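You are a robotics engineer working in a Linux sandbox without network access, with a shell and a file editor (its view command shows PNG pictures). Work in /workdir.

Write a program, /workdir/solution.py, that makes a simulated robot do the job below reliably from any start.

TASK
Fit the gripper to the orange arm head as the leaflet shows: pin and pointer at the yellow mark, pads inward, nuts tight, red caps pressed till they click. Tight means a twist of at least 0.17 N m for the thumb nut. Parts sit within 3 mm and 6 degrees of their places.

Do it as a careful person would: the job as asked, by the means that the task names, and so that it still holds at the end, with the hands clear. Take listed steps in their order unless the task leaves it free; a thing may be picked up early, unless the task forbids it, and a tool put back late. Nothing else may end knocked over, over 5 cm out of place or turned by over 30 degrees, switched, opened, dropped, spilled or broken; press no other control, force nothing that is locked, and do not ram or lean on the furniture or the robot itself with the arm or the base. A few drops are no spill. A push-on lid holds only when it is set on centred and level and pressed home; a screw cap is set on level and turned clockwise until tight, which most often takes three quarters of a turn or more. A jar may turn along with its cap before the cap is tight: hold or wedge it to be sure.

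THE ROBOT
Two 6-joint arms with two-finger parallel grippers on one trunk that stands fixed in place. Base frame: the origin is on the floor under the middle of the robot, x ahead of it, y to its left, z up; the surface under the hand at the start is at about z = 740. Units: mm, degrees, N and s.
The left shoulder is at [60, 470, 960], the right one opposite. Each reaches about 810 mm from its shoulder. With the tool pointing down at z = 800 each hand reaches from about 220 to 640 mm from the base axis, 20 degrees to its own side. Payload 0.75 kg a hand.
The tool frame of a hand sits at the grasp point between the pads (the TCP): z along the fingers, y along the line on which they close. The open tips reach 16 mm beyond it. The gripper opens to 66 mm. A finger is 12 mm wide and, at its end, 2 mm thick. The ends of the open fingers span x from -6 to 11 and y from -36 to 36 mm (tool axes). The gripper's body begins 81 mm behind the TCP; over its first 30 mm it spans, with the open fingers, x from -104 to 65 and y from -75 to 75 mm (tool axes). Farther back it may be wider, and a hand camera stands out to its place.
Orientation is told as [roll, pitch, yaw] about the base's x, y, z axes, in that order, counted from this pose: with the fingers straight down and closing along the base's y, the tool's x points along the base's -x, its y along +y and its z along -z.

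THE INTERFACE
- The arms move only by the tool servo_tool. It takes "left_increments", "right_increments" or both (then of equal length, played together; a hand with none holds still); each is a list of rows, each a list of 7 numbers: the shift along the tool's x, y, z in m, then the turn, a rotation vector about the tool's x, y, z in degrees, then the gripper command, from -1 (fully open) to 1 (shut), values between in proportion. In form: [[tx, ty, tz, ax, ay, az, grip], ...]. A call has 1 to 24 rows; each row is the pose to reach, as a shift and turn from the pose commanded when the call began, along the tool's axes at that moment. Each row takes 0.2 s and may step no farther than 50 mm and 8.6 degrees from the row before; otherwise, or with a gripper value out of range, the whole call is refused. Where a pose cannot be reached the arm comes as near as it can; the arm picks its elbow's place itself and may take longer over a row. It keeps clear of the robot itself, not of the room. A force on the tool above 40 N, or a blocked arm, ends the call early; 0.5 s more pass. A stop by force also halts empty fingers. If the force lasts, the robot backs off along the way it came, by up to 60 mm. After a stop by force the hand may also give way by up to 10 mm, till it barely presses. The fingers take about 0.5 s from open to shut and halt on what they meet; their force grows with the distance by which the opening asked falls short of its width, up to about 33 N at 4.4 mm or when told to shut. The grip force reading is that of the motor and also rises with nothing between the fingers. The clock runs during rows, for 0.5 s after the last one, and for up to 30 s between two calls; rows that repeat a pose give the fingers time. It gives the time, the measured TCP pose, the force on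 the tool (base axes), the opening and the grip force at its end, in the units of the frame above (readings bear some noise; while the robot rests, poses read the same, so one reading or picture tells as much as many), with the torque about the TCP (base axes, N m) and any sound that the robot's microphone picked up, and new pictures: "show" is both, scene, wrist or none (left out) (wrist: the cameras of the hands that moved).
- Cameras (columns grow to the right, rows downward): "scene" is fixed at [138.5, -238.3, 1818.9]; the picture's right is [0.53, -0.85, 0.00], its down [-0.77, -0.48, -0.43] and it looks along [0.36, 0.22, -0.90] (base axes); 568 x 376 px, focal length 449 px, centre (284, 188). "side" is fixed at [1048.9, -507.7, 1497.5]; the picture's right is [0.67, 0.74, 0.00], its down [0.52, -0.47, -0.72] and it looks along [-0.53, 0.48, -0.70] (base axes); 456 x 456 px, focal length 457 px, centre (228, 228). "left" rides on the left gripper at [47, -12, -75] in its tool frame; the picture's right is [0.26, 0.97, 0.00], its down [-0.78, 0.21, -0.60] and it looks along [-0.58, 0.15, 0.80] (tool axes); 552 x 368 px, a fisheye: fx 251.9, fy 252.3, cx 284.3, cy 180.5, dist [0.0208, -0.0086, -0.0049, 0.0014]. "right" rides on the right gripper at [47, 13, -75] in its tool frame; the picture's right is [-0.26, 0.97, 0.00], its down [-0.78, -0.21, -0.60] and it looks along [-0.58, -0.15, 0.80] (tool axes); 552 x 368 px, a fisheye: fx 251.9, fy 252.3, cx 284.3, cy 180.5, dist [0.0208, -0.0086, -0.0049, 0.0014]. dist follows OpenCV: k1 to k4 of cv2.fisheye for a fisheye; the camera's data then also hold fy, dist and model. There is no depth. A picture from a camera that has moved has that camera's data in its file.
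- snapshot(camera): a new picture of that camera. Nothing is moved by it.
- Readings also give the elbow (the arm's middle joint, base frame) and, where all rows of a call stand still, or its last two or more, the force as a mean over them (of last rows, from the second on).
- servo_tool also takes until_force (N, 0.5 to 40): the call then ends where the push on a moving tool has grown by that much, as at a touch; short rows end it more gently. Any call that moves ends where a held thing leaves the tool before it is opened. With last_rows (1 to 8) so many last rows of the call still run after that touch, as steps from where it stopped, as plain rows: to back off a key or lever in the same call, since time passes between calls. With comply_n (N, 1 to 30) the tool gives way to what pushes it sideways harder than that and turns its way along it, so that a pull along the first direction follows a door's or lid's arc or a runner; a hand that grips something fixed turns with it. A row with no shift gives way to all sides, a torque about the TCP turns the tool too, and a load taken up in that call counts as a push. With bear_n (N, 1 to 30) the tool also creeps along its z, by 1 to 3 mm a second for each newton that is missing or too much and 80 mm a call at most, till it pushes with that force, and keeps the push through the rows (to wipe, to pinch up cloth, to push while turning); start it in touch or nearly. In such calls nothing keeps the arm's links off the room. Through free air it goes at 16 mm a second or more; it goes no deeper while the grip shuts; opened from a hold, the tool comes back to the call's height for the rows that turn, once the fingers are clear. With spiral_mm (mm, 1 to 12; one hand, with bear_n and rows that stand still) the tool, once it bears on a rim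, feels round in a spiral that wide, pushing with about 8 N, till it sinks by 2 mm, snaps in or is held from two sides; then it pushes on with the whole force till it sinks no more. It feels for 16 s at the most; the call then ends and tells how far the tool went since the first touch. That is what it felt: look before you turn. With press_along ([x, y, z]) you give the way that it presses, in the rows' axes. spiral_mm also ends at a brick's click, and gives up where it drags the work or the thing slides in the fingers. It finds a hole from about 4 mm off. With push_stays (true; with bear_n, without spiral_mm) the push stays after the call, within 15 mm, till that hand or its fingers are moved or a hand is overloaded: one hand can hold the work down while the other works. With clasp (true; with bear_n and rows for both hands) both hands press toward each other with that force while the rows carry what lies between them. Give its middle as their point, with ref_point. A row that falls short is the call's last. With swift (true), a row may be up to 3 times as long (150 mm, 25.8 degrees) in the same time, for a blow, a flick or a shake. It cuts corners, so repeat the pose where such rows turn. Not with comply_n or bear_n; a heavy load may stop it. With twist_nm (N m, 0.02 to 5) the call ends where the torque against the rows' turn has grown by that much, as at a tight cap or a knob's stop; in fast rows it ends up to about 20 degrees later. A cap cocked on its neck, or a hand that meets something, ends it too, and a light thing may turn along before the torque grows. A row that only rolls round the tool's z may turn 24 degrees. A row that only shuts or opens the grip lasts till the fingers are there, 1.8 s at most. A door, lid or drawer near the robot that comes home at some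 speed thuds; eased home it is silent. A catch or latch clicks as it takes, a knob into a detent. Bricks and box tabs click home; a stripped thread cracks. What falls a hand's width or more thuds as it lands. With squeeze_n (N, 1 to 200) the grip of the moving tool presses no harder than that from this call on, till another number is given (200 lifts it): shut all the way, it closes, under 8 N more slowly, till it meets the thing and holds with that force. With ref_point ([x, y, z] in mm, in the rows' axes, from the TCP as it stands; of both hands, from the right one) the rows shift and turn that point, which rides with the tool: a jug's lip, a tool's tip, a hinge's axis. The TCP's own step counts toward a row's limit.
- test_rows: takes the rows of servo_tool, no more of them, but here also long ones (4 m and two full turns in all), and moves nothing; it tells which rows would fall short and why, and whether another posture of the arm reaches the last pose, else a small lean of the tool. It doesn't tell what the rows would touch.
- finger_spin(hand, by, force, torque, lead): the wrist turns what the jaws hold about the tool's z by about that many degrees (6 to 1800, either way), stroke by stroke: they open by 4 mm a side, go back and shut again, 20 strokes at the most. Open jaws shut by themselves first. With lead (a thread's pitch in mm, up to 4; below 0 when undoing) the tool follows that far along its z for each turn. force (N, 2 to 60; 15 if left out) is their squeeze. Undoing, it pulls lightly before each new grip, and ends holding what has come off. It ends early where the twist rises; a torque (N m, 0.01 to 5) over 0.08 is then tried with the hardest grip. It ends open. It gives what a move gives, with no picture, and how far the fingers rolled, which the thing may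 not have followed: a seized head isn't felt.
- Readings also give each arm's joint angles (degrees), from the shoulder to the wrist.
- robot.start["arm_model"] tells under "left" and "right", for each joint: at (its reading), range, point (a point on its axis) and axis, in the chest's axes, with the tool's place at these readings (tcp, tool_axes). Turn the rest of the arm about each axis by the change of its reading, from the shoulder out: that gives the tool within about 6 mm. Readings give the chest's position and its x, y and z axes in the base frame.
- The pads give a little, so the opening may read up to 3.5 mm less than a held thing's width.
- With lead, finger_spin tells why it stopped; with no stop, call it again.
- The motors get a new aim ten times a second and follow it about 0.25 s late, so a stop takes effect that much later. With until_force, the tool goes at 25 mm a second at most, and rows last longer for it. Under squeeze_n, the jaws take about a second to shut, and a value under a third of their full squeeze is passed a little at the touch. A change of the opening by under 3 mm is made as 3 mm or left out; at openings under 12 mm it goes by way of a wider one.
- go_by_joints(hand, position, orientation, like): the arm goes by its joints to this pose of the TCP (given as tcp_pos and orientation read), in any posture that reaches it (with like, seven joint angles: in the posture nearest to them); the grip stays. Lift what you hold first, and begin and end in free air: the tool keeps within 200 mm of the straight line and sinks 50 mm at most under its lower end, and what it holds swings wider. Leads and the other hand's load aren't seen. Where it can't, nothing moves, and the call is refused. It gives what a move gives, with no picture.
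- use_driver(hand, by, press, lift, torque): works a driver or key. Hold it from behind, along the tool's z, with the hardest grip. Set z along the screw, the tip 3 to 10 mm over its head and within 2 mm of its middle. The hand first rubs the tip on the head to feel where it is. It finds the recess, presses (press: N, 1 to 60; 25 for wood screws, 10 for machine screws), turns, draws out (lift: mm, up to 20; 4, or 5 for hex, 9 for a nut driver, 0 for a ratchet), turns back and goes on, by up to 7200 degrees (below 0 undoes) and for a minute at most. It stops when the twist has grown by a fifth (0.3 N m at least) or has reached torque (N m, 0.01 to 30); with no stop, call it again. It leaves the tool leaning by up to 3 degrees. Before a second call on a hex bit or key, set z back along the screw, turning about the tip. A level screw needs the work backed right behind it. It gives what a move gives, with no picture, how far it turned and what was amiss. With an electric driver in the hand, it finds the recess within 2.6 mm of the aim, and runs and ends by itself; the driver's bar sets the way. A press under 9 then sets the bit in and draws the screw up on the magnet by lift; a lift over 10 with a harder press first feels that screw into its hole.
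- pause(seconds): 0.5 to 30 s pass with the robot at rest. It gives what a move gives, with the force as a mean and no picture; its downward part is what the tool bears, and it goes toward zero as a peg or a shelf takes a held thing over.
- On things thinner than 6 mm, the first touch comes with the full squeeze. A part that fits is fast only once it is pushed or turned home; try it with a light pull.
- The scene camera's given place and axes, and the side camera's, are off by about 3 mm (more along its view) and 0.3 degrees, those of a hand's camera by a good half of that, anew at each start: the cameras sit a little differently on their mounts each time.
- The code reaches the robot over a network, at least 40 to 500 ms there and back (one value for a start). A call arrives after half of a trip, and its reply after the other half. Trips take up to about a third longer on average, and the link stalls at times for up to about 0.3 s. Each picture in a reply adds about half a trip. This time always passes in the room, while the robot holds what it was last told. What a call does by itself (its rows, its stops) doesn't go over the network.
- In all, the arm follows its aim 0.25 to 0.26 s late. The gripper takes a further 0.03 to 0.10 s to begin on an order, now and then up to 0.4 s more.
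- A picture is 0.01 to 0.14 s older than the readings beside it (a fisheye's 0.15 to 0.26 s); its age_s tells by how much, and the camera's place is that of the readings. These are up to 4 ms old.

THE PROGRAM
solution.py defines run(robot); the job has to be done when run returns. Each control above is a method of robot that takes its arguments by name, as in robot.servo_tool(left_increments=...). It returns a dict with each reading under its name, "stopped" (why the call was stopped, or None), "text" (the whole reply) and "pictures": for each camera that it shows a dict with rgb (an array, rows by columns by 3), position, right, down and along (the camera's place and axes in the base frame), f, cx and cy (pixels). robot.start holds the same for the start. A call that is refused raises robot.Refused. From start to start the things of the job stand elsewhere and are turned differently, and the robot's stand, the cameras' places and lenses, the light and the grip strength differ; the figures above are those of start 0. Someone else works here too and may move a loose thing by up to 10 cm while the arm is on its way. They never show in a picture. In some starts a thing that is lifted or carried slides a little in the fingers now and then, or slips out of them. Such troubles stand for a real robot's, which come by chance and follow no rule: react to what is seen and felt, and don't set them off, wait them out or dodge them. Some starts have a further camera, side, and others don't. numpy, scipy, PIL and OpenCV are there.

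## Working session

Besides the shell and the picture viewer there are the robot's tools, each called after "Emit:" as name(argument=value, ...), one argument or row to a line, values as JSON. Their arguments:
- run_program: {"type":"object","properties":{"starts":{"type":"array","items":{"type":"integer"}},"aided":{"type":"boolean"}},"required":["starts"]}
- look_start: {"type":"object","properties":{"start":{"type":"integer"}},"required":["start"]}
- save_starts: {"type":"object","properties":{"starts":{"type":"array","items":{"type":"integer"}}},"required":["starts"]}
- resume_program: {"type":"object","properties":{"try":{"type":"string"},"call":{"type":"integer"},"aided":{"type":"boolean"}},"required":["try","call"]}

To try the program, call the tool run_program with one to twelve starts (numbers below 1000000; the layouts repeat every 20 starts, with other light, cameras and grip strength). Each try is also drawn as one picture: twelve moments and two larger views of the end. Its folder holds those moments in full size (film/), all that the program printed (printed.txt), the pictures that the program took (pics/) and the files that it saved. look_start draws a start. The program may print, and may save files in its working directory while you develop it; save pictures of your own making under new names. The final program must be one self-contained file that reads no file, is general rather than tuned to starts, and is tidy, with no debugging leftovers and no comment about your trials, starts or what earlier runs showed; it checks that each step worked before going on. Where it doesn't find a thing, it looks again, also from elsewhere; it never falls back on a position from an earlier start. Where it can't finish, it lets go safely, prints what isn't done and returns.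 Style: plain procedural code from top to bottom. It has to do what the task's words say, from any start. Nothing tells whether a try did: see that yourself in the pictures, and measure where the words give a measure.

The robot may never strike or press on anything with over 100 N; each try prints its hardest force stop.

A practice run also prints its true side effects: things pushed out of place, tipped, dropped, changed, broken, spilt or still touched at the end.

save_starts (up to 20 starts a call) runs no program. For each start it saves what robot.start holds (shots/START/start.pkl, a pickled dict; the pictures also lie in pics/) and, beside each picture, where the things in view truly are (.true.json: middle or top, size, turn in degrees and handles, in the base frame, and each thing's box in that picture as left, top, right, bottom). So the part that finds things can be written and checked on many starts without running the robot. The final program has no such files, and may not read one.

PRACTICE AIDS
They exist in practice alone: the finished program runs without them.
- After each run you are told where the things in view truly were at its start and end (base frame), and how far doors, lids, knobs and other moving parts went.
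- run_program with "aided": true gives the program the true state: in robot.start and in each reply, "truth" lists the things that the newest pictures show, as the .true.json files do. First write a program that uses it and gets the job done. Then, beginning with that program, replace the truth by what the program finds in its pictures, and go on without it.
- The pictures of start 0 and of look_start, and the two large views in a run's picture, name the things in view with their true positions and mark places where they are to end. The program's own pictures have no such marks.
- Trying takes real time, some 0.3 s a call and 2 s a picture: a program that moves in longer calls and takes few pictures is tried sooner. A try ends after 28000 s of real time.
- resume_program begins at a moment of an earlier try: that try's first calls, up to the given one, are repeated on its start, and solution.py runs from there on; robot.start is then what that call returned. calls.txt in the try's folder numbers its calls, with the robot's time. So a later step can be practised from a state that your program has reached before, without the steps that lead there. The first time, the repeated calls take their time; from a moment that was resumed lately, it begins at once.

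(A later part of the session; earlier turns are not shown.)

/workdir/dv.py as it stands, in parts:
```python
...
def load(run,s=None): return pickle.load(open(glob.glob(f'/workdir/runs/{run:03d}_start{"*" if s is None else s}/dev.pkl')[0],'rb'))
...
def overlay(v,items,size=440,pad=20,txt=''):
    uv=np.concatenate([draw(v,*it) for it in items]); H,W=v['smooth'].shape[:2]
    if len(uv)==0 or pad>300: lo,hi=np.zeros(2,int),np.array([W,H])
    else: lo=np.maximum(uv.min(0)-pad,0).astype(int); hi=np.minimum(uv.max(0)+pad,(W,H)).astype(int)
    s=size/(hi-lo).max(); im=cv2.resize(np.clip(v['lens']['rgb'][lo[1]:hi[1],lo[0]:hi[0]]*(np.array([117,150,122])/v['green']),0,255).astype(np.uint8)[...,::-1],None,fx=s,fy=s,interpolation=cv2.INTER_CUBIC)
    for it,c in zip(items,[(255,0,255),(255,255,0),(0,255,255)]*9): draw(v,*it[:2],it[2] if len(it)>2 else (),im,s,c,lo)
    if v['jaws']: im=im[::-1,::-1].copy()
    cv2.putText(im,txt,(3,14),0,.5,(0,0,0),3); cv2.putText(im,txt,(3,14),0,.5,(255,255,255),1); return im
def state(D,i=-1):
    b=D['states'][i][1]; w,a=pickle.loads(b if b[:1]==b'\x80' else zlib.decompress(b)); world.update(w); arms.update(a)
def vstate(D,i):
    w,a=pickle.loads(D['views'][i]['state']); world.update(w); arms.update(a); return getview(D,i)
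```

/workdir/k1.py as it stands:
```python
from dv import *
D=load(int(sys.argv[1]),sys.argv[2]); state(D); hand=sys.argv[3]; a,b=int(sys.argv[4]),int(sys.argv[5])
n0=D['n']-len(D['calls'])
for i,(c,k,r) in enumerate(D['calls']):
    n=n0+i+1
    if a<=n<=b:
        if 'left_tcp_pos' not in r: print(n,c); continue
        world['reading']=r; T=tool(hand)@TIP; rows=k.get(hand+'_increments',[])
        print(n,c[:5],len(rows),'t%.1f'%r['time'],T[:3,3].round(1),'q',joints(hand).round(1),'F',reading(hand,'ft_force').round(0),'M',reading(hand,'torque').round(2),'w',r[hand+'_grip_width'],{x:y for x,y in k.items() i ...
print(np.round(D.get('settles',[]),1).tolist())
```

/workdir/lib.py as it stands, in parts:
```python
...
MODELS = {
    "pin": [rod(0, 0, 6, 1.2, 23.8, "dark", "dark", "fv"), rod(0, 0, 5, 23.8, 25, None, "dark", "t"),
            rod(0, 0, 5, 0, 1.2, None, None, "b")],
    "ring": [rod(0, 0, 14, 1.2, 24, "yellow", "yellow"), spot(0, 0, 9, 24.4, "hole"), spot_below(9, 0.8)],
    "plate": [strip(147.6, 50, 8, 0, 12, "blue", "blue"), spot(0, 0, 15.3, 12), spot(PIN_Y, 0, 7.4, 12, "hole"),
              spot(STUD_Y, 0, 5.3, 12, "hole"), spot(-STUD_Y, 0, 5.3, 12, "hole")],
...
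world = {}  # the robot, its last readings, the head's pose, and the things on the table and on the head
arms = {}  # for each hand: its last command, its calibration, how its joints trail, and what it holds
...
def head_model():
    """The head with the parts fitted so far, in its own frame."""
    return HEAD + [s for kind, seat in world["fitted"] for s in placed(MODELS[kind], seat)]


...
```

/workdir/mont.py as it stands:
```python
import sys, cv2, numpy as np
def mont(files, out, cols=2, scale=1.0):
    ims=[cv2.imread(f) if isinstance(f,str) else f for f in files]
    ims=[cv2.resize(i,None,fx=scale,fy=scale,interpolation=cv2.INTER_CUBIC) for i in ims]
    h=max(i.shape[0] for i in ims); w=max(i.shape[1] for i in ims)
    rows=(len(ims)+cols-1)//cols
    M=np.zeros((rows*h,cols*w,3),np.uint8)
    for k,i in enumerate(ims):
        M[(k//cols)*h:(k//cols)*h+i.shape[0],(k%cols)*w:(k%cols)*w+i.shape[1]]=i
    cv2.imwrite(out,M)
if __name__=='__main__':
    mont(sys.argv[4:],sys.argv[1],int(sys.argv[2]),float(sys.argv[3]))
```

Emit:
run_program(
  starts=[151,152,153,155,157,158,159,140,144,145,150,156],
  aided=true,
)

```text
start 151: the program ran to its end; ended at 1553 s after 701 calls; force stops 0; side effects: none; picture: runs/027_start151/film.png
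truly, at the start (base frame, mm): centring ring middle [539.0, 251.0, 752.0], turned 67.0 degrees; index pin middle [337.0, 78.0, 752.0], turned -14.0 degrees; adaptor plate middle [385.0, 462.0, 746.0], turned 91.0 degrees; gripper body middle [516.0, 355.0, 774.0], turned -180.0 degrees; thick washer middle [370.0, -205.0, 744.0], turned 151.0 degrees; gripper finger middle [365.0, -112.0, 767.0], turned -74.0 degrees; thick washer middle [425.0, -153.0, 744.0], turned -131.0 degrees; gripper finger middle [652.0, -49.0, 767.0], turned -80.0 degrees; thumb nut middle [440.0, -75.0, 752.0], turned -93.0 degrees; lock cap middle [613.0, -110.0, 748.0], turned -9.0 degrees; thumb nut middle [419.0, -294.0, 752.0], turned 71.0 degrees; lock cap middle [475.0, -204.0, 748.0], turned 36.0 degrees
truly, at the end (base frame, mm): index pin middle [490.0, 85.0, 838.0], turned -11.0 degrees; adaptor plate middle [490.0, 120.0, 846.0], turned -90.0 degrees; gripper body middle [489.0, 113.0, 886.0], turned -90.0 degrees; thick washer middle [490.0, 180.0, 864.0], turned -167.0 degrees; gripper finger middle [524.0, 120.0, 927.0], turned -89.0 degrees; thick washer middle [490.0, 60.0, 864.0], turned 132.0 degrees; gripper finger middle [454.0, 120.0, 927.0], turned 90.0 degrees; thumb nut middle [490.0, 60.0, 881.0], turned -93.0 degrees; lock cap middle [532.0, 120.0, 921.0], turned -151.0 degrees; thumb nut middle [490.0, 180.0, 881.0], turned 128.0 degrees; lock cap middle [446.0, 120.0, 921.0], turned 144.0 degrees
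calls 701 views 104 cpu 127 time 1552.8 settle [0.8  0.92]

start 152: the program ran to its end; ended at 1429 s after 775 calls; force stops 0; side effects: none; picture: runs/027_start152/film.png
truly, at the start (base frame, mm): centring ring middle [371.0, 276.0, 752.0], turned -60.0 degrees; index pin middle [424.0, 283.0, 752.0], turned 1.0 degrees; adaptor plate middle [391.0, 423.0, 746.0], turned -32.0 degrees; gripper body middle [584.0, 336.0, 774.0], turned -121.0 degrees; thick washer middle [549.0, -264.0, 744.0], turned 74.0 degrees; gripper finger middle [369.0, 149.0, 767.0], turned 158.0 degrees; thick washer middle [344.0, 30.0, 744.0], turned -23.0 degrees; gripper finger middle [449.0, -345.0, 767.0], turned 165.0 degrees; thumb nut middle [315.0, -64.0, 752.0], turned 179.0 degrees; lock cap middle [614.0, -99.0, 748.0], turned -140.0 degrees; thumb nut middle [457.0, -173.0, 752.0], turned -171.0 degrees; lock cap middle [486.0, -216.0, 748.0], turned 18.0 degrees
truly, at the end (base frame, mm): centring ring middle [490.0, 70.0, 839.0], turned 4.0 degrees; index pin middle [490.0, 35.0, 838.0], turned -81.0 degrees; adaptor plate middle [489.0, 70.0, 846.0], turned -90.0 degrees; gripper body middle [490.0, 62.0, 886.0], turned -90.0 degrees; thick washer middle [490.0, 130.0, 864.0], turned 127.0 degrees; gripper finger middle [525.0, 70.0, 927.0], turned -89.0 degrees; thick washer middle [490.0, 10.0, 864.0], turned -68.0 degrees; gripper finger middle [455.0, 69.0, 927.0], turned 90.0 degrees; thumb nut middle [490.0, 10.0, 881.0], turned -139.0 degrees; lock cap middle [533.0, 70.0, 921.0], turned 95.0 degrees; thumb nut middle [490.0, 130.0, 881.0], turned -125.0 degrees; lock cap middle [447.0, 70.0, 922.0], turned 29.0 degrees
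Trying again: the cap cannot be fitted as it is held
calls 775 views 106 cpu 138 time 1429.1 settle [1.14 1.15]

start 153: the program ran to its end; ended at 1844 s after 847 calls; force stops 0; side effects: none; picture: runs/027_start153/film.png
truly, at the start (base frame, mm): centring ring middle [394.0, -70.0, 752.0], turned -128.0 degrees; index pin middle [349.0, 59.0, 752.0], turned -78.0 degrees; adaptor plate middle [442.0, 193.0, 746.0], turned 97.0 degrees; gripper body middle [632.0, 242.0, 774.0], turned 31.0 degrees; thick washer middle [717.0, -223.0, 744.0], turned 172.0 degrees; gripper finger middle [373.0, -320.0, 767.0], turned -33.0 degrees; thick washer middle [415.0, -204.0, 744.0], turned -172.0 degrees; gripper finger middle [564.0, -197.0, 767.0], turned -141.0 degrees; thumb nut middle [469.0, -200.0, 752.0], turned 77.0 degrees; lock cap middle [549.0, -253.0, 748.0], turned 2.0 degrees; thumb nut middle [526.0, -316.0, 752.0], turned 126.0 degrees; lock cap middle [692.0, -283.0, 748.0], turned 37.0 degrees
truly, at the end (base frame, mm): centring ring middle [540.0, -30.0, 839.0], turned -89.0 degrees; index pin middle [540.0, -65.0, 838.0], turned -115.0 degrees; adaptor plate middle [540.0, -30.0, 846.0], turned -90.0 degrees; gripper body middle [540.0, -36.0, 886.0], turned -90.0 degrees; thick washer middle [540.0, 30.0, 864.0], turned 127.0 degrees; gripper finger middle [575.0, -29.0, 927.0], turned -92.0 degrees; thick washer middle [540.0, -90.0, 864.0], turned -109.0 degrees; gripper finger middle [505.0, -30.0, 927.0], turned 90.0 degrees; thumb nut middle [540.0, 30.0, 881.0], turned -12.0 degrees; lock cap middle [583.0, -29.0, 921.0], turned 73.0 degrees; thumb nut middle [540.0, -90.0, 881.0], turned 99.0 degrees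; lock cap middle [497.0, -29.0, 921.0], turned 44.0 degrees
Trying again: the fingers did not get round the washer
calls 847 views 110 cpu 139 time 1843.2 settle [0.83 1.1 ]

start 155: the program ran to its end; ended at 1301 s after 695 calls; force stops 0; side effects: none; picture: runs/027_start155/film.png
truly, at the start (base frame, mm): centring ring middle [352.0, -76.0, 752.0], turned 34.0 degrees; index pin middle [333.0, 249.0, 752.0], turned -172.0 degrees; adaptor plate middle [371.0, 363.0, 746.0], turned 123.0 degrees; gripper body middle [629.0, 276.0, 774.0], turned 156.0 degrees; thick washer middle [312.0, -126.0, 744.0], turned -29.0 degrees; gripper finger middle [476.0, -110.0, 767.0], turned -121.0 degrees; thick washer middle [369.0, -296.0, 744.0], turned -9.0 degrees; gripper finger middle [501.0, -178.0, 767.0], turned -97.0 degrees; thumb nut middle [497.0, -225.0, 752.0], turned -148.0 degrees; lock cap middle [537.0, -129.0, 748.0], turned -62.0 degrees; thumb nut middle [480.0, -311.0, 752.0], turned 143.0 degrees; lock cap middle [618.0, -311.0, 748.0], turned 25.0 degrees
truly, at the end (base frame, mm): centring ring middle [490.0, 20.0, 839.0], turned 49.0 degrees; index pin middle [490.0, -15.0, 838.0], turned -82.0 degrees; adaptor plate middle [490.0, 20.0, 846.0], turned -90.0 degrees; gripper body middle [489.0, 13.0, 886.0], turned -90.0 degrees; thick washer middle [490.0, 80.0, 864.0], turned 2.0 degrees; gripper finger middle [455.0, 20.0, 927.0], turned 90.0 degrees; thick washer middle [490.0, -40.0, 864.0], turned 90.0 degrees; gripper finger middle [524.0, 20.0, 927.0], turned -89.0 degrees; thumb nut middle [490.0, 80.0, 881.0], turned 119.0 degrees; lock cap middle [532.0, 20.0, 921.0], turned -161.0 degrees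; thumb nut middle [490.0, -40.0, 881.0], turned -136.0 degrees; lock cap middle [446.0, 20.0, 921.0], turned 78.0 degrees
calls 695 views 99 cpu 148 time 1301.3 settle [0.99 1.  ]

start 157: the program ran to its end; ended at 1353 s after 695 calls; force stops 0; side effects: none; picture: runs/027_start157/film.png
truly, at the start (base frame, mm): centring ring middle [316.0, 187.0, 752.0], turned 16.0 degrees; index pin middle [427.0, 402.0, 752.0], turned -20.0 degrees; adaptor plate middle [504.0, 250.0, 746.0], turned -125.0 degrees; gripper body middle [709.0, 285.0, 774.0], turned 147.0 degrees; thick washer middle [389.0, 200.0, 744.0], turned -160.0 degrees; gripper finger middle [350.0, -224.0, 767.0], turned -57.0 degrees; thick washer middle [308.0, 83.0, 744.0], turned 27.0 degrees; gripper finger middle [363.0, -377.0, 767.0], turned -90.0 degrees; thumb nut middle [332.0, -76.0, 752.0], turned 163.0 degrees; lock cap middle [503.0, -220.0, 748.0], turned 86.0 degrees; thumb nut middle [330.0, -127.0, 752.0], turned -166.0 degrees; lock cap middle [495.0, -302.0, 748.0], turned 166.0 degrees
truly, at the end (base frame, mm): centring ring middle [490.0, 20.0, 839.0], turned 92.0 degrees; index pin middle [490.0, -15.0, 838.0], turned -158.0 degrees; adaptor plate middle [489.0, 20.0, 846.0], turned -90.0 degrees; gripper body middle [490.0, 12.0, 886.0], turned -90.0 degrees; thick washer middle [490.0, 80.0, 864.0], turned -105.0 degrees; gripper finger middle [525.0, 19.0, 927.0], turned -90.0 degrees; thick washer middle [490.0, -40.0, 864.0], turned 6.0 degrees; gripper finger middle [455.0, 19.0, 927.0], turned 90.0 degrees; thumb nut middle [490.0, -40.0, 881.0], turned -165.0 degrees; lock cap middle [533.0, 19.0, 921.0], turned 7.0 degrees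; thumb nut middle [490.0, 80.0, 881.0], turned -150.0 degrees; lock cap middle [447.0, 19.0, 921.0], turned 90.0 degrees
calls 695 views 98 cpu 125 time 1353.3 settle [0.99 1.2 ]

start 158: the program ran to its end; ended at 1331 s after 739 calls; force stops 0; side effects: none; picture: runs/027_start158/film.png
truly, at the start (base frame, mm): centring ring middle [399.0, -36.0, 752.0], turned 119.0 degrees; index pin middle [366.0, 91.0, 752.0], turned -111.0 degrees; adaptor plate middle [453.0, 246.0, 746.0], turned 127.0 degrees; gripper body middle [651.0, 137.0, 774.0], turned 19.0 degrees; thick washer middle [425.0, -310.0, 744.0], turned -38.0 degrees; gripper finger middle [682.0, -397.0, 767.0], turned 8.0 degrees; thick washer middle [594.0, -286.0, 744.0], turned -147.0 degrees; gripper finger middle [395.0, -254.0, 767.0], turned 76.0 degrees; thumb nut middle [472.0, -200.0, 752.0], turned -130.0 degrees; lock cap middle [534.0, -324.0, 748.0], turned -127.0 degrees; thumb nut middle [618.0, -358.0, 752.0], turned -54.0 degrees; lock cap middle [556.0, -474.0, 748.0], turned 12.0 degrees
truly, at the end (base frame, mm): index pin middle [540.0, -115.0, 838.0], turned -81.0 degrees; adaptor plate middle [540.0, -80.0, 846.0], turned -90.0 degrees; gripper body middle [540.0, -87.0, 886.0], turned -90.0 degrees; thick washer middle [540.0, -20.0, 864.0], turned -160.0 degrees; gripper finger middle [506.0, -79.0, 927.0], turned 91.0 degrees; thick washer middle [540.0, -140.0, 864.0], turned -132.0 degrees; gripper finger middle [575.0, -80.0, 927.0], turned -91.0 degrees; thumb nut middle [540.0, -20.0, 881.0], turned 167.0 degrees; lock cap middle [583.0, -80.0, 921.0], turned -52.0 degrees; thumb nut middle [540.0, -140.0, 881.0], turned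 -35.0 degrees; lock cap middle [497.0, -80.0, 921.0], turned -19.0 degrees
calls 739 views 103 cpu 151 time 1331.0 settle [0.76 0.99]

start 159: the program ran to its end; ended at 1646 s after 763 calls; force stops 0; side effects: none; picture: runs/027_start159/film.png
truly, at the start (base frame, mm): centring ring middle [322.0, -25.0, 752.0], turned 25.0 degrees; index pin middle [321.0, 37.0, 752.0], turned -14.0 degrees; adaptor plate middle [414.0, 262.0, 746.0], turned -38.0 degrees; gripper body middle [635.0, 251.0, 774.0], turned -107.0 degrees; thick washer middle [423.0, -343.0, 744.0], turned 65.0 degrees; gripper finger middle [640.0, -185.0, 767.0], turned -52.0 degrees; thick washer middle [470.0, -151.0, 744.0], turned 3.0 degrees; gripper finger middle [536.0, -258.0, 767.0], turned -124.0 degrees; thumb nut middle [351.0, -107.0, 752.0], turned -162.0 degrees; lock cap middle [536.0, -131.0, 748.0], turned -113.0 degrees; thumb nut middle [405.0, -180.0, 752.0], turned 27.0 degrees; lock cap middle [468.0, -287.0, 748.0], turned 166.0 degrees
truly, at the end (base frame, mm): centring ring middle [490.0, 20.0, 839.0], turned 74.0 degrees; index pin middle [490.0, -15.0, 838.0], turned 50.0 degrees; adaptor plate middle [490.0, 20.0, 846.0], turned -90.0 degrees; gripper body middle [490.0, 13.0, 886.0], turned -90.0 degrees; thick washer middle [490.0, 80.0, 864.0], turned 124.0 degrees; gripper finger middle [526.0, 19.0, 927.0], turned -90.0 degrees; thick washer middle [490.0, -40.0, 864.0], turned -29.0 degrees; gripper finger middle [597.0, -287.0, 752.0], turned 75.0 degrees; thumb nut middle [490.0, -40.0, 881.0], turned -119.0 degrees; lock cap middle [536.0, -131.0, 748.0], turned -113.0 degrees; thumb nut middle [490.0, 80.0, 881.0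], turned 146.0 degrees; lock cap middle [468.0, -287.0, 748.0], turned 166.0 degrees
Trying again: the finger does not show in its seat
Trying again: no hand can take and fit the finger
Trying again: no hand can take and fit the finger
Trying again: no hand can take and fit the finger
Trying again: no hand can take and fit the finger
Trying again: no hand can take and fit the finger
Trying again: no hand can take and fit the finger
Not done: finger, cap, cap (no hand can take and fit the finger)
calls 763 views 123 cpu 231 time 1645.7 settle [1.01 1.09]

start 140: the program ran to its end; ended at 1393 s after 717 calls; force stops 0; side effects: none; picture: runs/027_start140/film.png
truly, at the start (base frame, mm): centring ring middle [383.0, 213.0, 752.0], turned -4.0 degrees; index pin middle [349.0, 81.0, 752.0], turned 15.0 degrees; adaptor plate middle [497.0, 274.0, 746.0], turned 117.0 degrees; gripper body middle [694.0, 285.0, 774.0], turned 88.0 degrees; thick washer middle [403.0, -392.0, 744.0], turned 147.0 degrees; gripper finger middle [316.0, -68.0, 767.0], turned 42.0 degrees; thick washer middle [476.0, -186.0, 744.0], turned 58.0 degrees; gripper finger middle [657.0, -334.0, 767.0], turned 176.0 degrees; thumb nut middle [532.0, -152.0, 752.0], turned 5.0 degrees; lock cap middle [569.0, -275.0, 748.0], turned 131.0 degrees; thumb nut middle [485.0, -257.0, 752.0], turned -85.0 degrees; lock cap middle [461.0, -388.0, 748.0], turned -167.0 degrees
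truly, at the end (base frame, mm): centring ring middle [490.0, 20.0, 839.0], turned -74.0 degrees; index pin middle [490.0, -15.0, 838.0], turned -50.0 degrees; adaptor plate middle [490.0, 20.0, 846.0], turned -90.0 degrees; gripper body middle [489.0, 13.0, 886.0], turned -90.0 degrees; thick washer middle [490.0, 80.0, 864.0], turned -148.0 degrees; gripper finger middle [524.0, 20.0, 927.0], turned -90.0 degrees; thick washer middle [490.0, -40.0, 864.0], turned 113.0 degrees; gripper finger middle [455.0, 20.0, 927.0], turned 90.0 degrees; thumb nut middle [490.0, 80.0, 881.0], turned -72.0 degrees; lock cap middle [446.0, 20.0, 921.0], turned -165.0 degrees; thumb nut middle [490.0, -40.0, 881.0], turned -116.0 degrees; lock cap middle [532.0, 20.0, 921.0], turned 72.0 degrees
calls 717 views 106 cpu 150 time 1392.8 settle [0.73 0.9 ]

start 144: the program ran to its end; ended at 1423 s after 734 calls; force stops 0; side effects: none; picture: runs/027_start144/film.png
truly, at the start (base frame, mm): centring ring middle [453.0, 259.0, 752.0], turned 70.0 degrees; index pin middle [411.0, 215.0, 752.0], turned 142.0 degrees; adaptor plate middle [412.0, 416.0, 746.0], turned 1.0 degrees; gripper body middle [627.0, 242.0, 774.0], turned 86.0 degrees; thick washer middle [288.0, 137.0, 744.0], turned -47.0 degrees; gripper finger middle [631.0, -359.0, 767.0], turned 101.0 degrees; thick washer middle [346.0, -79.0, 744.0], turned 104.0 degrees; gripper finger middle [482.0, -236.0, 767.0], turned -176.0 degrees; thumb nut middle [555.0, -124.0, 752.0], turned -34.0 degrees; lock cap middle [622.0, -163.0, 748.0], turned -42.0 degrees; thumb nut middle [600.0, -211.0, 752.0], turned -39.0 degrees; lock cap middle [509.0, -301.0, 748.0], turned 121.0 degrees
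truly, at the end (base frame, mm): centring ring middle [490.0, 20.0, 839.0], turned -3.0 degrees; index pin middle [490.0, -15.0, 838.0], turned -149.0 degrees; adaptor plate middle [490.0, 20.0, 846.0], turned -90.0 degrees; gripper body middle [490.0, 13.0, 886.0], turned -90.0 degrees; thick washer middle [490.0, 80.0, 864.0], turned -98.0 degrees; gripper finger middle [455.0, 20.0, 927.0], turned 89.0 degrees; thick washer middle [490.0, -40.0, 864.0], turned 144.0 degrees; gripper finger middle [525.0, 20.0, 927.0], turned -88.0 degrees; thumb nut middle [490.0, 80.0, 881.0], turned -97.0 degrees; lock cap middle [447.0, 20.0, 921.0], turned -70.0 degrees; thumb nut middle [490.0, -40.0, 881.0], turned -23.0 degrees; lock cap middle [533.0, 20.0, 921.0], turned 34.0 degrees
Trying again: the plate is not where it was seen
calls 734 views 109 cpu 150 time 1423.1 settle [0.88 1.05]

start 145: the program ran to its end; ended at 1339 s after 711 calls; force stops 0; side effects: none; picture: runs/027_start145/film.png
truly, at the start (base frame, mm): centring ring middle [314.0, 367.0, 752.0], turned 114.0 degrees; index pin middle [257.0, 107.0, 752.0], turned 90.0 degrees; adaptor plate middle [485.0, 360.0, 746.0], turned -78.0 degrees; gripper body middle [696.0, 227.0, 774.0], turned 107.0 degrees; thick washer middle [295.0, -47.0, 744.0], turned -173.0 degrees; gripper finger middle [413.0, -145.0, 767.0], turned -11.0 degrees; thick washer middle [342.0, -161.0, 744.0], turned -170.0 degrees; gripper finger middle [281.0, -107.0, 767.0], turned 148.0 degrees; thumb nut middle [292.0, 52.0, 752.0], turned 19.0 degrees; lock cap middle [493.0, -87.0, 748.0], turned -23.0 degrees; thumb nut middle [383.0, -233.0, 752.0], turned -101.0 degrees; lock cap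 middle [482.0, -149.0, 748.0], turned 173.0 degrees; leaflet middle [722.0, -199.0, 873.0], turned -104.0 degrees
truly, at the end (base frame, mm): centring ring middle [440.0, 70.0, 839.0], turned 89.0 degrees; index pin middle [440.0, 35.0, 838.0], turned 76.0 degrees; adaptor plate middle [440.0, 70.0, 846.0], turned -90.0 degrees; gripper body middle [439.0, 63.0, 886.0], turned -90.0 degrees; thick washer middle [440.0, 10.0, 864.0], turned -158.0 degrees; gripper finger middle [405.0, 70.0, 927.0], turned 90.0 degrees; thick washer middle [440.0, 130.0, 864.0], turned -126.0 degrees; gripper finger middle [474.0, 70.0, 927.0], turned -91.0 degrees; thumb nut middle [440.0, 10.0, 881.0], turned -24.0 degrees; lock cap middle [482.0, 70.0, 921.0], turned -152.0 degrees; thumb nut middle [440.0, 130.0, 881.0], turned -51.0 degrees; lock cap middle [396.0, 70.0, 921.0], turned -147.0 degrees
calls 711 views 106 cpu 146 time 1338.7 settle [0.87 0.99]

start 150: the program ran to its end; ended at 1326 s after 682 calls; force stops 0; side effects: none; picture: runs/027_start150/film.png
truly, at the start (base frame, mm): centring ring middle [348.0, -6.0, 752.0], turned 175.0 degrees; index pin middle [304.0, 156.0, 752.0], turned -84.0 degrees; adaptor plate middle [411.0, 225.0, 746.0], turned 166.0 degrees; gripper body middle [692.0, 219.0, 774.0], turned 168.0 degrees; thick washer middle [360.0, -362.0, 744.0], turned -147.0 degrees; gripper finger middle [367.0, -285.0, 767.0], turned -159.0 degrees; thick washer middle [390.0, -233.0, 744.0], turned -79.0 degrees; gripper finger middle [502.0, -334.0, 767.0], turned -28.0 degrees; thumb nut middle [380.0, -160.0, 752.0], turned 170.0 degrees; lock cap middle [532.0, -179.0, 748.0], turned 51.0 degrees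; thumb nut middle [549.0, -271.0, 752.0], turned 67.0 degrees; lock cap middle [444.0, -191.0, 748.0], turned -30.0 degrees
truly, at the end (base frame, mm): centring ring middle [490.0, 20.0, 839.0], turned -171.0 degrees; index pin middle [490.0, -15.0, 838.0], turned -15.0 degrees; adaptor plate middle [490.0, 20.0, 846.0], turned -90.0 degrees; gripper body middle [490.0, 13.0, 886.0], turned -90.0 degrees; thick washer middle [490.0, -40.0, 864.0], turned 143.0 degrees; gripper finger middle [455.0, 20.0, 927.0], turned 90.0 degrees; thick washer middle [490.0, 80.0, 864.0], turned -34.0 degrees; gripper finger middle [524.0, 20.0, 927.0], turned -90.0 degrees; thumb nut middle [490.0, 80.0, 881.0], turned -165.0 degrees; lock cap middle [533.0, 20.0, 921.0], turned -20.0 degrees; thumb nut middle [490.0, -40.0, 881.0], turned 66.0 degrees; lock cap middle [447.0, 20.0, 921.0], turned -121.0 degrees
calls 682 views 100 cpu 148 time 1326.1 settle [0.81 1.05]

start 156: the program ran to its end; ended at 1329 s after 687 calls; force stops 0; side effects: none; picture: runs/027_start156/film.png
truly, at the start (base frame, mm): centring ring middle [674.0, 218.0, 752.0], turned -167.0 degrees; index pin middle [278.0, 178.0, 752.0], turned -143.0 degrees; adaptor plate middle [350.0, 321.0, 746.0], turned 75.0 degrees; gripper body middle [508.0, 379.0, 774.0], turned -72.0 degrees; thick washer middle [293.0, -97.0, 744.0], turned -150.0 degrees; gripper finger middle [454.0, -100.0, 767.0], turned -9.0 degrees; thick washer middle [289.0, 89.0, 744.0], turned -144.0 degrees; gripper finger middle [490.0, -246.0, 767.0], turned -68.0 degrees; thumb nut middle [482.0, -150.0, 752.0], turned 1.0 degrees; lock cap middle [545.0, -81.0, 748.0], turned 135.0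 degrees; thumb nut middle [323.0, -159.0, 752.0], turned 132.0 degrees; lock cap middle [632.0, -178.0, 748.0], turned -102.0 degrees
truly, at the end (base frame, mm): index pin middle [440.0, 35.0, 838.0], turned 146.0 degrees; adaptor plate middle [440.0, 71.0, 846.0], turned -90.0 degrees; gripper body middle [440.0, 63.0, 886.0], turned -90.0 degrees; thick washer middle [440.0, 130.0, 864.0], turned -120.0 degrees; gripper finger middle [405.0, 71.0, 927.0], turned 90.0 degrees; thick washer middle [440.0, 10.0, 864.0], turned -160.0 degrees; gripper finger middle [475.0, 70.0, 927.0], turned -90.0 degrees; thumb nut middle [440.0, 130.0, 881.0], turned 99.0 degrees; lock cap middle [483.0, 70.0, 921.0], turned 16.0 degrees; thumb nut middle [440.0, 10.0, 881.0], turned -158.0 degrees; lock cap middle [397.0, 70.0, 921.0], turned -121.0 degrees
Trying again: the ring is not where it was seen
Trying again: the fingers did not get round the ring
calls 687 views 97 cpu 121 time 1328.9 settle [0.94 1.11]
```

```bash
cd /workdir; for f in runs/027_start*/log.txt; do echo "$f: $(awk '/==== cap/{c=1} c' $f | grep -o '==== cap.*lean-\?[0-9]*\|enter [A-Za-z]*\|heard.*\|Trying.*\|\[st\]\|press [0-9.]*' | sed 's/==== cap <[^>]*> /|/; s/enter True/T/; s/enter False/f/; s/heard\] //; s/Trying again: /!/; s/press /p/' | cut -c1-22 | tr '\n' ' ')"; done; grep -h "lift over" runs/027_start*/log.txt; awk '/==== cap/{c=1} c' runs/027_start152/log.txt | cut -c1-170
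```

```text
runs/027_start140/log.txt: |right lean12 |left lean72 T snap |right lean30 f T p6.0 snap p11.0 
runs/027_start144/log.txt: |right lean12 |left lean72 T snap pop p6.0 snap p11.0 |right lean30 T snap p6.0 
runs/027_start145/log.txt: |right lean18 |left lean60 T snap |right lean30 T snap 
runs/027_start150/log.txt: |right lean12 |left lean72 T snap |right lean30 T snap p6.0 
runs/027_start151/log.txt: |right lean30 |left lean66 T snap p6.0 |right lean48 T snap 
runs/027_start152/log.txt: |right lean30 |left lean72 T snap |right lean36 f f !the cap cannot be fit |left lean12 T snap 
runs/027_start153/log.txt: |right lean12 |right lean72 T snap pop snap p6.0 |right lean24 T T p6.0 snap p11.0 
runs/027_start155/log.txt: |right lean12 |left lean72 T snap |right lean30 T snap 
runs/027_start156/log.txt: |right lean18 |left lean66 T snap |right lean30 T snap 
runs/027_start157/log.txt: |right lean12 |left lean72 T p6.0 snap p11.0 |right lean30 T p6.0 snap p11.0 
runs/027_start158/log.txt: |right lean12 |right lean72 T snap pop snap p6.0 |right lean18 T snap p6.0 
runs/027_start159/log.txt: 
 159 lift over0.6 -> 0.5 [ 2.3 -0.1 34.6]
 183 lift over0.0 -> 0.0 [ 2.9 -1.5 33.9]
 180 lift over0.0 -> 0.0 [ 3.3 -1.7 33.2]
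 204 lift over0.0 -> 0.0 [ 1.3 -1.7 32.9]
 154 lift over3.4 -> 3.4 [ 3.  -0.3 37. ]
 178 lift over0.0 -> 0.0 [ 3.3 -0.8 32.9]
 168 lift over1.5 -> 1.2 [ 0.4 -1.1 30.2]
 192 lift over0.0 -> 0.0 [ 2.5  0.5 33.3]
 154 lift over0.0 -> 0.0 [ 0.3 -0.2 32.5]
 160 lift over0.0 -> 0.0 [ 2.7 -1.  33.1]
 187 lift over0.0 -> 0.0 [ 1.8 -0.3 34. ]
 214 lift over3.4 -> 0.1 [-10.  -13.3  37.7]
 166 lift over0.0 -> 0.0 [ 0.2  0.2 29. ]
 189 lift over0.0 -> 0.0 [ 0.8 -1.  32.6]
 176 lift over0.0 -> 0.0 [ 2.6 -1.  32.7]
 165 lift over0.0 -> 0.0 [ 0.5  0.4 30.7]
 190 lift over0.0 -> 0.0 [ 1.8 -0.4 31.6]
 196 lift over1.4 -> 1.4 [ 1.8 -0.7 33.4]
 221 lift over0.0 -> 0.0 [ 1.5  2.1 35.1]
 166 lift over0.0 -> 0.0 [ 4.3 -1.6 35.4]
 637 choose ==== cap <606.9 -99.6 739.9 y0.0 t0.0> right lean30 cost19.6 RELAY<434.8 26.2 839.7 y55.1 t0.0> t1178
 641 part v84 0.72 [ 0.2  0.2 -0.3 -0.  -0.   0. ] TRUE 614 -99 748 y-140 t0
 650 load v85 f0.80 (tight 0.50 wide 0.80) [-3.8 -0.2  4.6 -0.   0.9  0. ] w16.7 t1.2 TRUE 612 -99 773 y-141 t0
 653 load v86 f0.77 (tight 0.77 wide 0.80) [ 0.5  0.2 -1.  -0.   0.   0. ] w16.7 t0.5 TRUE 436 28 876 y-130 t1
 656 lower 6.0 () -> 5.8 xy[ 0.  -0.1]
 657 lower -1.0 (1.5,) -> -1.9 xy[0.4 0.5]
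 660 measure_head f0.73 [-0.6 -0.6  0.3 -0.   0.8 -0.2]
 660 locate v87 0.75 [-1.6  0.5 -0. ] e [0.75] c [0.98] TRUE 440 25 848 y-130 t0
 660 choose ==== cap <433.4 25.2 839.7 y55.1 t0.0> left lean72 cost16.7  t1216
 665 measure_head f0.75 [-1.   0.4  0.  -0.1 -0.2 -0.3]
 665 locate v88 0.86 [-0.3  0.   0. ] e [0.86] c [0.96] TRUE 440 25 848 y-130 t0
 676 load v89 f0.89 (tight 0.39 wide 0.89) [-1.9  1.3  0.3  0.2  0.5 -0.2] w17.0 t0.9 TRUE 440 24 880 y-130 t0
 684 load v90 f0.88 (tight 0.88 wide 0.90) [ 0.1 -0.1  0.2 -0.   0.   0. ] w17.0 t0.3 TRUE 531 70 930 y96 t1
 684 measure_head f0.74 [-0.2 -1.2  0.5  0.4 -0.4  0.2]
 687 lower 12.5 () -> 11.6 xy[-0.2  0. ]
 688 lower 7.5 (2.5,) -> 4.2 xy[-0.9  0.2]
 688 enter True TRUE 533 70 924 y96 t1
 689 lower -1.0 (2,) -> 2.0 xy[-0.4  0.5]
 690 lower -1.0 (np.int64(2),) -> 1.9 xy[-0.3  0.2]
 691 lower -1.0 (np.int64(4),) -> 1.7 xy[-0.4  0.7]
 692   [heard] snap
 692 lower -1.0 (np.int64(6),) -> 0.4 xy[-0.5  0.7]
 693 lower 0.4 (0,) -> 0.8 xy[-0.3 -0.1]
 696 measure_head f0.77 [-0.3 -0.8  1.   0.2 -0.5  0.2]
 696 locate v91 0.85 [ 0.1 -0.   1. ] e [0.85 0.84 0.54] c [0.89 0.89 0.69] TRUE 533 70 921 y95 t0
 701 note_parts v92 ca0.71(480,-217)
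 701 choose ==== cap <480.9 -217.8 739.9 y0.0 t0.0> right lean36 cost6.7  t1308
 705 part v93 0.70 [-0.7 -0.4 -0.2 -0.   0.   0. ] TRUE 486 -216 748 y18 t0
 711 load v94 f0.97 (tight 0.49 wide 0.97) [-2.2 -0.4  6.2  0.2  0.4 -0.1] w16.3 t0.3 TRUE 486 -215 776 y18 t0
 718 load v95 f0.75 (tight 0.75 wide 0.78) [ 0.3  0.  -0.5 -0.  -0.   0. ] w16.3 t0.4 TRUE 445 67 936 y-82 t1
 718 measure_head f0.66 [ 0.5 -1.5  0.   0.5  0.6  0.5]
 719 lower 12.5 () -> 9.3 xy[-0.5 -0.6]
 720 lower 7.5 (2.5,) -> 7.7 xy[-0.6  0.8]
 721 lower 6.2 (4,) -> 7.4 xy[-1.2  0.7]
 721 enter False TRUE 444 68 929 y-83 t2
 722 lower 9.1 (0,) -> 15.4 xy[1.9 2.2]
 725 load v96 f0.80 (tight 0.64 wide 0.80) [ 0.8  0.1 -0.6  0.2 -4.7 -0.1] w16.3 t4.4 TRUE 445 68 936 y-83 t5
 725 measure_head f0.65 [-0.2 -1.6 -0.1  0.4  0.3  0.4]
 728 load v97 f0.77 (tight 0.77 wide 0.78) [-0.2 -0.   0.3  0.  -0.  -0. ] w16.3 t1.2 TRUE 445 69 937 y-83 t2
 728 measure_head f0.64 [-0.1 -1.3 -0.1  0.5  0.4  0.5]
 729 lower 12.5 () -> 9.7 xy[-0.7  0.8]
 730 lower 7.5 (2.5,) -> 7.5 xy[-0.8  0.4]
 731 lower 6.0 (4,) -> 5.6 xy[-0.1 -0.5]
 731 enter False TRUE 445 68 927 y-85 t10
 732 lower 10.9 (0,) -> 12.1 xy[ 1.5 -0.5]
 734 load v98 f0.82 (tight 0.48 wide 0.82) [  0.1  -0.    1.4   0.3 -13.   -0.2] w16.7 t13.7 TRUE 446 71 941 y-85 t16
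 734 measure_head f0.65 [-0.  -1.3 -0.2  0.5  0.3  0.5]
734 Trying again: the cap cannot be fitted as it is held
 736 load v99 f0.78 (tight 0.78 wide 0.87) [-0.1  0.1  0.2  0.  -0.  -0. ] w16.7 t0.9 TRUE 301 61 768 y-56 t1
 739 lower 6.0 () -> 7.1 xy[-0.3  1.2]
 740 lower -1.0 (1.5,) -> -2.8 xy[0.2 1.1]
 743 part v100 0.87 [-2.6 -1.6 -0.2  0.  -0.   0. ] TRUE 305 64 748 y-57 t0
 748 note_parts v101 ca0.82(298,63)
 748 choose ==== cap <298.8 63.9 739.9 y0.0 t0.0> left lean12 cost5.2  t1386
 752 part v102 0.87 [ 1.3 -0.3 -0.4 -0.  -0.   0. ] TRUE 305 64 748 y-57 t0
 761 load v103 f0.75 (tight 0.75 wide 0.86) [-0.9  1.2  0.3  0.   0.  -0. ] w17.0 t0.5 TRUE 306 63 779 y-57 t0
 766 load v104 f0.81 (tight 0.81 wide 0.80) [-0.1 -0.1  0.4 -0.   0.   0. ] w17.0 t0.3 TRUE 448 70 938 y29 t0
 766 measure_head f0.84 [ 0.7 -0.6  0.2  0.4  0.4  0.4]
 767 lower 12.5 () -> 12.6 xy[0.6 0.1]
 768 lower 7.5 (2.5,) -> 3.7 xy[0.  0.4]
 768 enter True TRUE 447 70 925 y29 t0
 769 lower -1.0 (2,) -> 0.5 xy[ 0.6 -0.5]
 770 lower 0.5 (0,) -> 1.2 xy[0.  0.1]
 771   [heard] snap
 773 measure_head f0.87 [ 0.2 -1.   0.3  0.5  0.4  0.3]
 773 locate v105 0.82 [0.  0.3 1.3] e [0.82 0.8  0.8 ] c [0.97 0.97 0.97] TRUE 447 70 922 y29 t0
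775 calls 775 views 106 cpu 138 time 1429.1 settle [1.14 1.15]
```

```bash
cd /workdir && awk '/==== finger/{c=1} c' runs/027_start159/log.txt | cut -c1-200 | head -90
```

```text
 546 choose ==== finger <544.6 -266.2 740.0 y-125.8 t0.0> right lean54 cost9.9  t1129
 550 part v72 0.84 [-0.1 -1.4  0.4  0.  -0.   1.4] TRUE 536 -258 767 y-124 t0
 559 load v73 f0.82 (tight 0.82 wide 0.83) [-0.4  0.4  0.4  0.  -0.   0.4] w23.1 t0.4 TRUE 535 -259 795 y-124 t0
 565 load v74 f0.69 (tight 0.69 wide 0.71) [-0.2 -0.1 -0.4  0.   0.   0.3] w23.1 t0.3 TRUE 521 23 950 y-90 t5
 565 measure_head f0.72 [ 0.4 -0.9 -0.6  0.1 -0.1 -0.1]
 569 load v75 f0.62 (tight 0.62 wide 0.75) [-0.1  0.  -0.2  0.   0.   0.3] w23.1 t0.2 TRUE 526 18 941 y-90 t5
 569 measure_head f0.71 [ 0.2 -0.3 -0.3  0.1 -0.1  0. ]
 572 lower 24.0 () -> 31.3 xy[-4.4 -1.7]
 573 lower 24.0 () -> 31.2 xy[-4.6 -1.7]
 574 lower 24.0 () -> 30.1 xy[-4.7 -2.4]
 575 lower 19.0 (2.5,) -> 17.2 xy[-10.9 -13.9]
 576 lower 15.7 (4,) -> -1.6 xy[-10.  -23.2]
 576 enter False TRUE 508 31 936 y-91 t51
 577 lower 29.6 (0,) -> 13.5 xy[ 0.2 -4.8]
 581 load v76 f0.70 (tight 0.34 wide 0.70) [ 0.6  0.6 -1.6 -1.4 12.6  1.6] w23.2 t13.2 TRUE 533 20 967 y-92 t51
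 581 measure_head f0.92 [ 0.2 -0.4 -0.3  0.1 -0.1 -0. ]
 584 load v77 f0.63 (tight 0.42 wide 0.63) [ 5.   0.8  0.9 -1.2  5.   1.3] w23.2 t5.7 TRUE 534 19 970 y-92 t64
 584 measure_head f0.89 [ 0.6 -0.9  0.   0.1 -0.  -0.3]
 586 load v78 f0.68 (tight 0.46 wide 0.68) [ 1.   0.4 -2.4 -0.2 -7.7  1.4] w23.2 t7.0 TRUE 536 19 982 y-93 t69
 586 measure_head f0.87 [-0.2 -0.7 -0.6  0.  -0.   0. ]
 589 load v79 f0.62 (tight 0.62 wide 0.66) [ 0.7 -0.6 -0.1 -0.   0.   0.5] w23.2 t1.6 TRUE 537 18 975 y-91 t63
 589 measure_head f0.90 [-0.2 -0.8  0.3  0.  -0.1 -0.2]
 591 lower 24.0 () -> 23.4 xy[ 0.4 -0.6]
 592 lower 19.0 (2.5,) -> 8.5 xy[ 2.1 -2.3]
 592 enter True TRUE 536 16 957 y-92 t62
 593 lower -0.5 (2,) -> -9.4 xy[ 2.5 -2.4]
 594 lower -9.4 (0,) -> -9.9 xy[ 2.4 -1.3]
 597 measure_head f0.87 [ 0.7 -0.5 -0.7 -0.1 -0.  -0.2]
 597 locate v80 0.42 [-0.2 -0.   0.9] e [0.42 0.33 0.41 0.43] c [0.76 0.66 0.53 0.44] TRUE 546 8 932 y-126 t28
 600 measure_head f0.78 [ 0.1  0.1 -0.5  0.1 -0.1  0. ]
 600 locate v81 0.13 [ 0.  -0.   3.4] e [0.19 0.25 0.26 0.26] c [0.32 0.31 0.31 0.31] TRUE 546 8 932 y-126 t28
 603 measure_head f0.82 [-0.1  0.6  0.2 -0.1 -0.1 -0.1]
 603 locate v82 0.07 [-0.   0.   0.1] e [0.18 0.18 0.15 0.13] c [0.21 0.21 0.24 0.25] TRUE 546 8 932 y-126 t28
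 607 measure_head f0.77 [ 0.4 -0.3 -0.6 -0.1 -0.   0. ]
 607 locate v83 0.36 [-0.2  0.   8.9] e [0.34 0.3  0.41 0.39] c [0.87 0.8  0.6  0.56] TRUE 546 8 932 y-126 t28
 610 note_parts v84 fi0.75(647,-183) ca0.73(538,-133) fi0.35(391,50 t0 dark)
610 Trying again: the finger does not show in its seat
 613 note_parts v85 fi0.76(648,-185)
 622 tell_rest 0.84 <648.9 -185.2 740.1 y-52.4 t0.0>TRUE 640 -185 767 y-52 t0
 622 choose ==== finger <648.9 -185.2 740.1 y-52.4 t0.0> right lean24 cost12.0 RELAY<334.0 131.9 740.0 y-30.0 t0.0> t1292
 626 part v89 0.92 [ 0.3 -0.1 -0.3  0.  -0.  -0.5] TRUE 640 -185 767 y-52 t0
 635 load v90 f0.74 (tight 0.74 wide 0.78) [-0.9  0.4 -0.5  0.1 -0.  -0.1] w23.1 t0.5 TRUE 641 -188 795 y-52 t0
 639 load v91 f0.76 (tight 0.76 wide 0.77) [ 2.1  0.3 -0.1 -0.2  0.1  0.1] w23.1 t0.1 TRUE 322 125 787 y-30 t2
 642 lower 6.0 () -> 5.4 xy[ 1.1 -2.5]
 643 lower -1.0 (1.5,) -> 0.3 xy[-0.3  1.7]
 646 part v92 0.89 [-0.2  1.8 -0.6  0.  -0.   0.7] TRUE 325 128 767 y-29 t0
 651 note_parts v93 fi0.75(333,131)
 661 tell_rest 0.88 <332.9 131.9 739.6 y-29.5 t0.0>TRUE 325 128 767 y-29 t0
 661 choose ==== finger <332.9 131.9 739.6 y-29.5 t0.0> left lean42 cost9.4  t1393
 664 part v97 0.90 [ 0.4  0.7  0.2  0.   0.  -0.7] TRUE 325 128 767 y-29 t0
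 672 load v98 f0.75 (tight 0.75 wide 0.78) [-0.3  0.8 -0.7 -0.  -0.   0.1] w23.1 t0.7 TRUE 325 130 796 y-29 t1
 676   [heard] thud
 678 load v99 f0.73 (tight 0.57 wide 0.73) [ 0.8 -0.  -1.6  0.4 -4.3 -0.1] w23.1 t2.9 TRUE 523 21 940 y-89 t1
 678 measure_head f0.86 [-0.4  0.1  0.4  0.2  0.1  0. ]
 682 load v100 f0.72 (tight 0.72 wide 0.75) [ 0.1  0.  -0.   0.  -0.  -0. ] w23.1 t0.3 TRUE 524 20 954 y-90 t1
 682 measure_head f0.93 [-0.2 -0.1  0.5  0.1  0.1 -0.1]
 683 lower 24.0 () -> 25.0 xy[-0.5 -1.6]
 684 lower 24.0 () -> 21.6 xy[-2.2 -1.2]
 685 lower 19.0 (2.5,) -> 13.7 xy[-1.8 -1.4]
 685 enter True TRUE 524 21 940 y-90 t2
 686 lower 4.7 (2,) -> 1.8 xy[-0.1  0.1]
 687 lower -1.0 (np.int64(2),) -> 1.0 xy[ 0.7 -0. ]
 688 lower 1.0 (0,) -> 0.7 xy[0.8 0. ]
 691 measure_head f0.87 [-0.2 -0.3  0.4  0.   0.  -0. ]
 691 locate v101 0.87 [0.  0.  0.3] e [0.87 0.58 0.59 0.49] c [1.   0.89 0.88 0.8 ] TRUE 526 19 927 y-90 t0
 701 tell_rest 0.50 <405.9 33.8 773.6 y-178.6 t81.6>TRUE 526 19 927 y-90 t0
701 Trying again: no hand can take and fit the finger
 711 tell_rest 0.47 <406.1 34.7 773.7 y-178.8 t81.6>TRUE 526 19 927 y-90 t0
711 Trying again: no hand can take and fit the finger
 721 tell_rest 0.46 <405.7 35.1 773.8 y-178.9 t81.6>TRUE 526 19 927 y-90 t0
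721 Trying again: no hand can take and fit the finger
 731 tell_rest 0.45 <407.7 30.6 773.7 y-170.1 t81.6>TRUE 526 19 927 y-90 t0
731 Trying again: no hand can take and fit the finger
 741 tell_rest 0.46 <406.9 24.5 773.7 y-175.3 t81.6>TRUE 526 19 927 y-90 t0
741 Trying again: no hand can take and fit the finger
 751 tell_rest 0.47 <405.9 33.0 773.8 y-178.7 t81.6>TRUE 526 19 927 y-90 t0
751 Trying again: no hand can take and fit the finger
 761 tell_rest 0.45 <406.1 35.0 773.7 y-178.8 t81.6>TRUE 526 19 927 y-90 t0
761 Not done: finger, cap, cap (no hand can take and fit the finger)
763 calls 763 views 123 cpu 231 time 1645.7 settle [1.01 1.09]
```

```bash
cd /workdir && export OMP_NUM_THREADS=1; python k1.py 27 159 right 556 577 | cut -c1-170 | head -22; cat > y9.py <<'E'
from dv import *
ims=[]
for a in sys.argv[1:]:
    r,s,i=map(int,a.split(':')); D=load(r,s); state(D); v=vstate(D,i); h=v['cam']; L=arms[h]['load']; T0=v['tool']@L['pose']
    ims.append(overlay(v,[(MODELS[L['kind']],T0),(head_model(),world['head'])],780,pad=400,txt='%d v%d lean %d'%(s,i,L['lean'])))
mont(ims,'view/a.png',2)
E
python y9.py 27:159:73 27:159:74 27:159:75 27:159:76
```

```text
556 servo 2 t1148.6 [ 528.7 -256.4  777.1] q [ 43.5  44.4  94.2 -71.9  56.4 129.1] F [-3. -3.  2.] M [0.06 0.02 0.09] w 39.8 {}  
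557 servo 4 t1150.4 [ 528.6 -257.2  776.7] q [ 43.5  44.5  94.1 -71.8  56.6 128.7] F [-2. -2.  3.] M [-0.02 -0.12 -0.03] w 23.1 {}  
558 servo 6 t1152.4 [ 527.8 -256.8  804.6] q [ 43.5  40.5  94.8 -69.3  57.5 124.5] F [ 3.  3. -4.] M [0.08 0.   0.05] w 23.1 {}  
559 snapshot
560 servo 24 t1159.0 [523.7  -2.9 986.4] q [ 58.4  46.8  44.  -50.5  66.9  72.7] F [-5. -8. -2.] M [-0.05 -0.02 -0.08] w 23.1 {}  
561 servo 2 t1160.2 [517.1  18.9 972.1] q [ 59.7  49.8  41.1 -50.2  65.7  71.6] F [1. 1. 1.] M [-0.12  0.05 -0.03] w 23.1 {}  
562 servo 2 t1161.7 [520.6  15.1 961.7] q [ 59.3  50.   42.7 -50.8  64.7  72.7] F [-0.  0. -0.] M [ 0.07 -0.06  0.08] w 23.1 {}  
563 servo 2 t1163.0 [519.3  15.8 965.5] q [ 59.4  50.   41.9 -50.5  65.4  72.7] F [4. 4. 0.] M [-0.03 -0.07 -0.06] w 23.1 {}  
564 servo 2 t1164.2 [515.6  20.1 966.2] q [ 59.9  50.   41.9 -50.6  65.2  72.7] F [4. 7. 0.] M [-0.06 -0.03 -0.09] w 23.1 {}  
565 snapshot
566 servo 2 t1166.4 [515.6  19.3 966.1] q [ 59.9  49.4  43.3 -51.2  64.4  73.1] F [-1.  0. -1.] M [ 0.13 -0.08  0.07] w 23.1 {}  
567 servo 2 t1167.8 [520.8  15.  958.7] q [ 59.3  49.8  43.9 -51.4  63.9  73.5] F [0. 1. 2.] M [-0.07  0.   -0.04] w 23.1 {}  
568 servo 2 t1169.0 [520.1  15.5 957.6] q [ 59.3  49.9  43.8 -51.1  63.9  73.3] F [ 6.  8. -2.] M [ 0.07 -0.17  0.04] w 23.1 {}  
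569 snapshot
570 servo 2 t1170.9 [519.6  15.  958.9] q [ 59.3  49.5  44.1 -51.1  63.9  73.1] F [ 9. 11. -2.] M [ 0.03 -0.1  -0.09] w 23.1 {}  
571 servo 2 t1172.1 [519.5  16.2 965.4] q [ 59.4  49.1  43.9 -51.1  63.8  73.2] F [ 2.  4. -2.] M [-0.06  0.01 -0.01] w 23.1 {}  
572 servo 3 t1173.5 [515.8  21.  965.6] q [ 60.   49.   44.5 -52.1  63.2  74.3] F [0. 2. 5.] M [-0.05 -0.06 -0.07] w 23.1 {}  
573 servo 5 t1175.3 [515.2  21.5 965.1] q [ 60.3  48.9  45.4 -53.5  62.8  75.1] F [0. 5. 9.] M [-0.16 -0.12 -0.11] w 23.1 {}  
574 servo 5 t1177.2 [513.9  21.9 963.7] q [ 60.6  48.9  46.2 -55.   62.7  76.2] F [ 0.  3. 10.] M [-0.16 -0.13 -0.12] w 23.1 {}  
575 servo 11 t1180.2 [502.5  28.3 950.7] q [ 61.9  49.2  48.2 -56.2  62.3  78.2] F [-5. -1. 10.] M [-0.15 -0.17 -0.15] w 23.8 {}  
576 servo 12 t1183.4 [492.4  29.1 931.4] q [ 63.4  50.1  50.9 -59.7  62.6  81. ] F [-6. -2.  8.] M [-0.19 -0.18 -0.22] w 23.6 {}  
577 servo 15 t1187.2 [487.5  29.8 945.4] q [ 63.6  49.2  49.  -56.8  64.5  77.2] F [ 0.  0. -4.] M [ 0.04 -0.04  0.03] w 23.2 {}  
```

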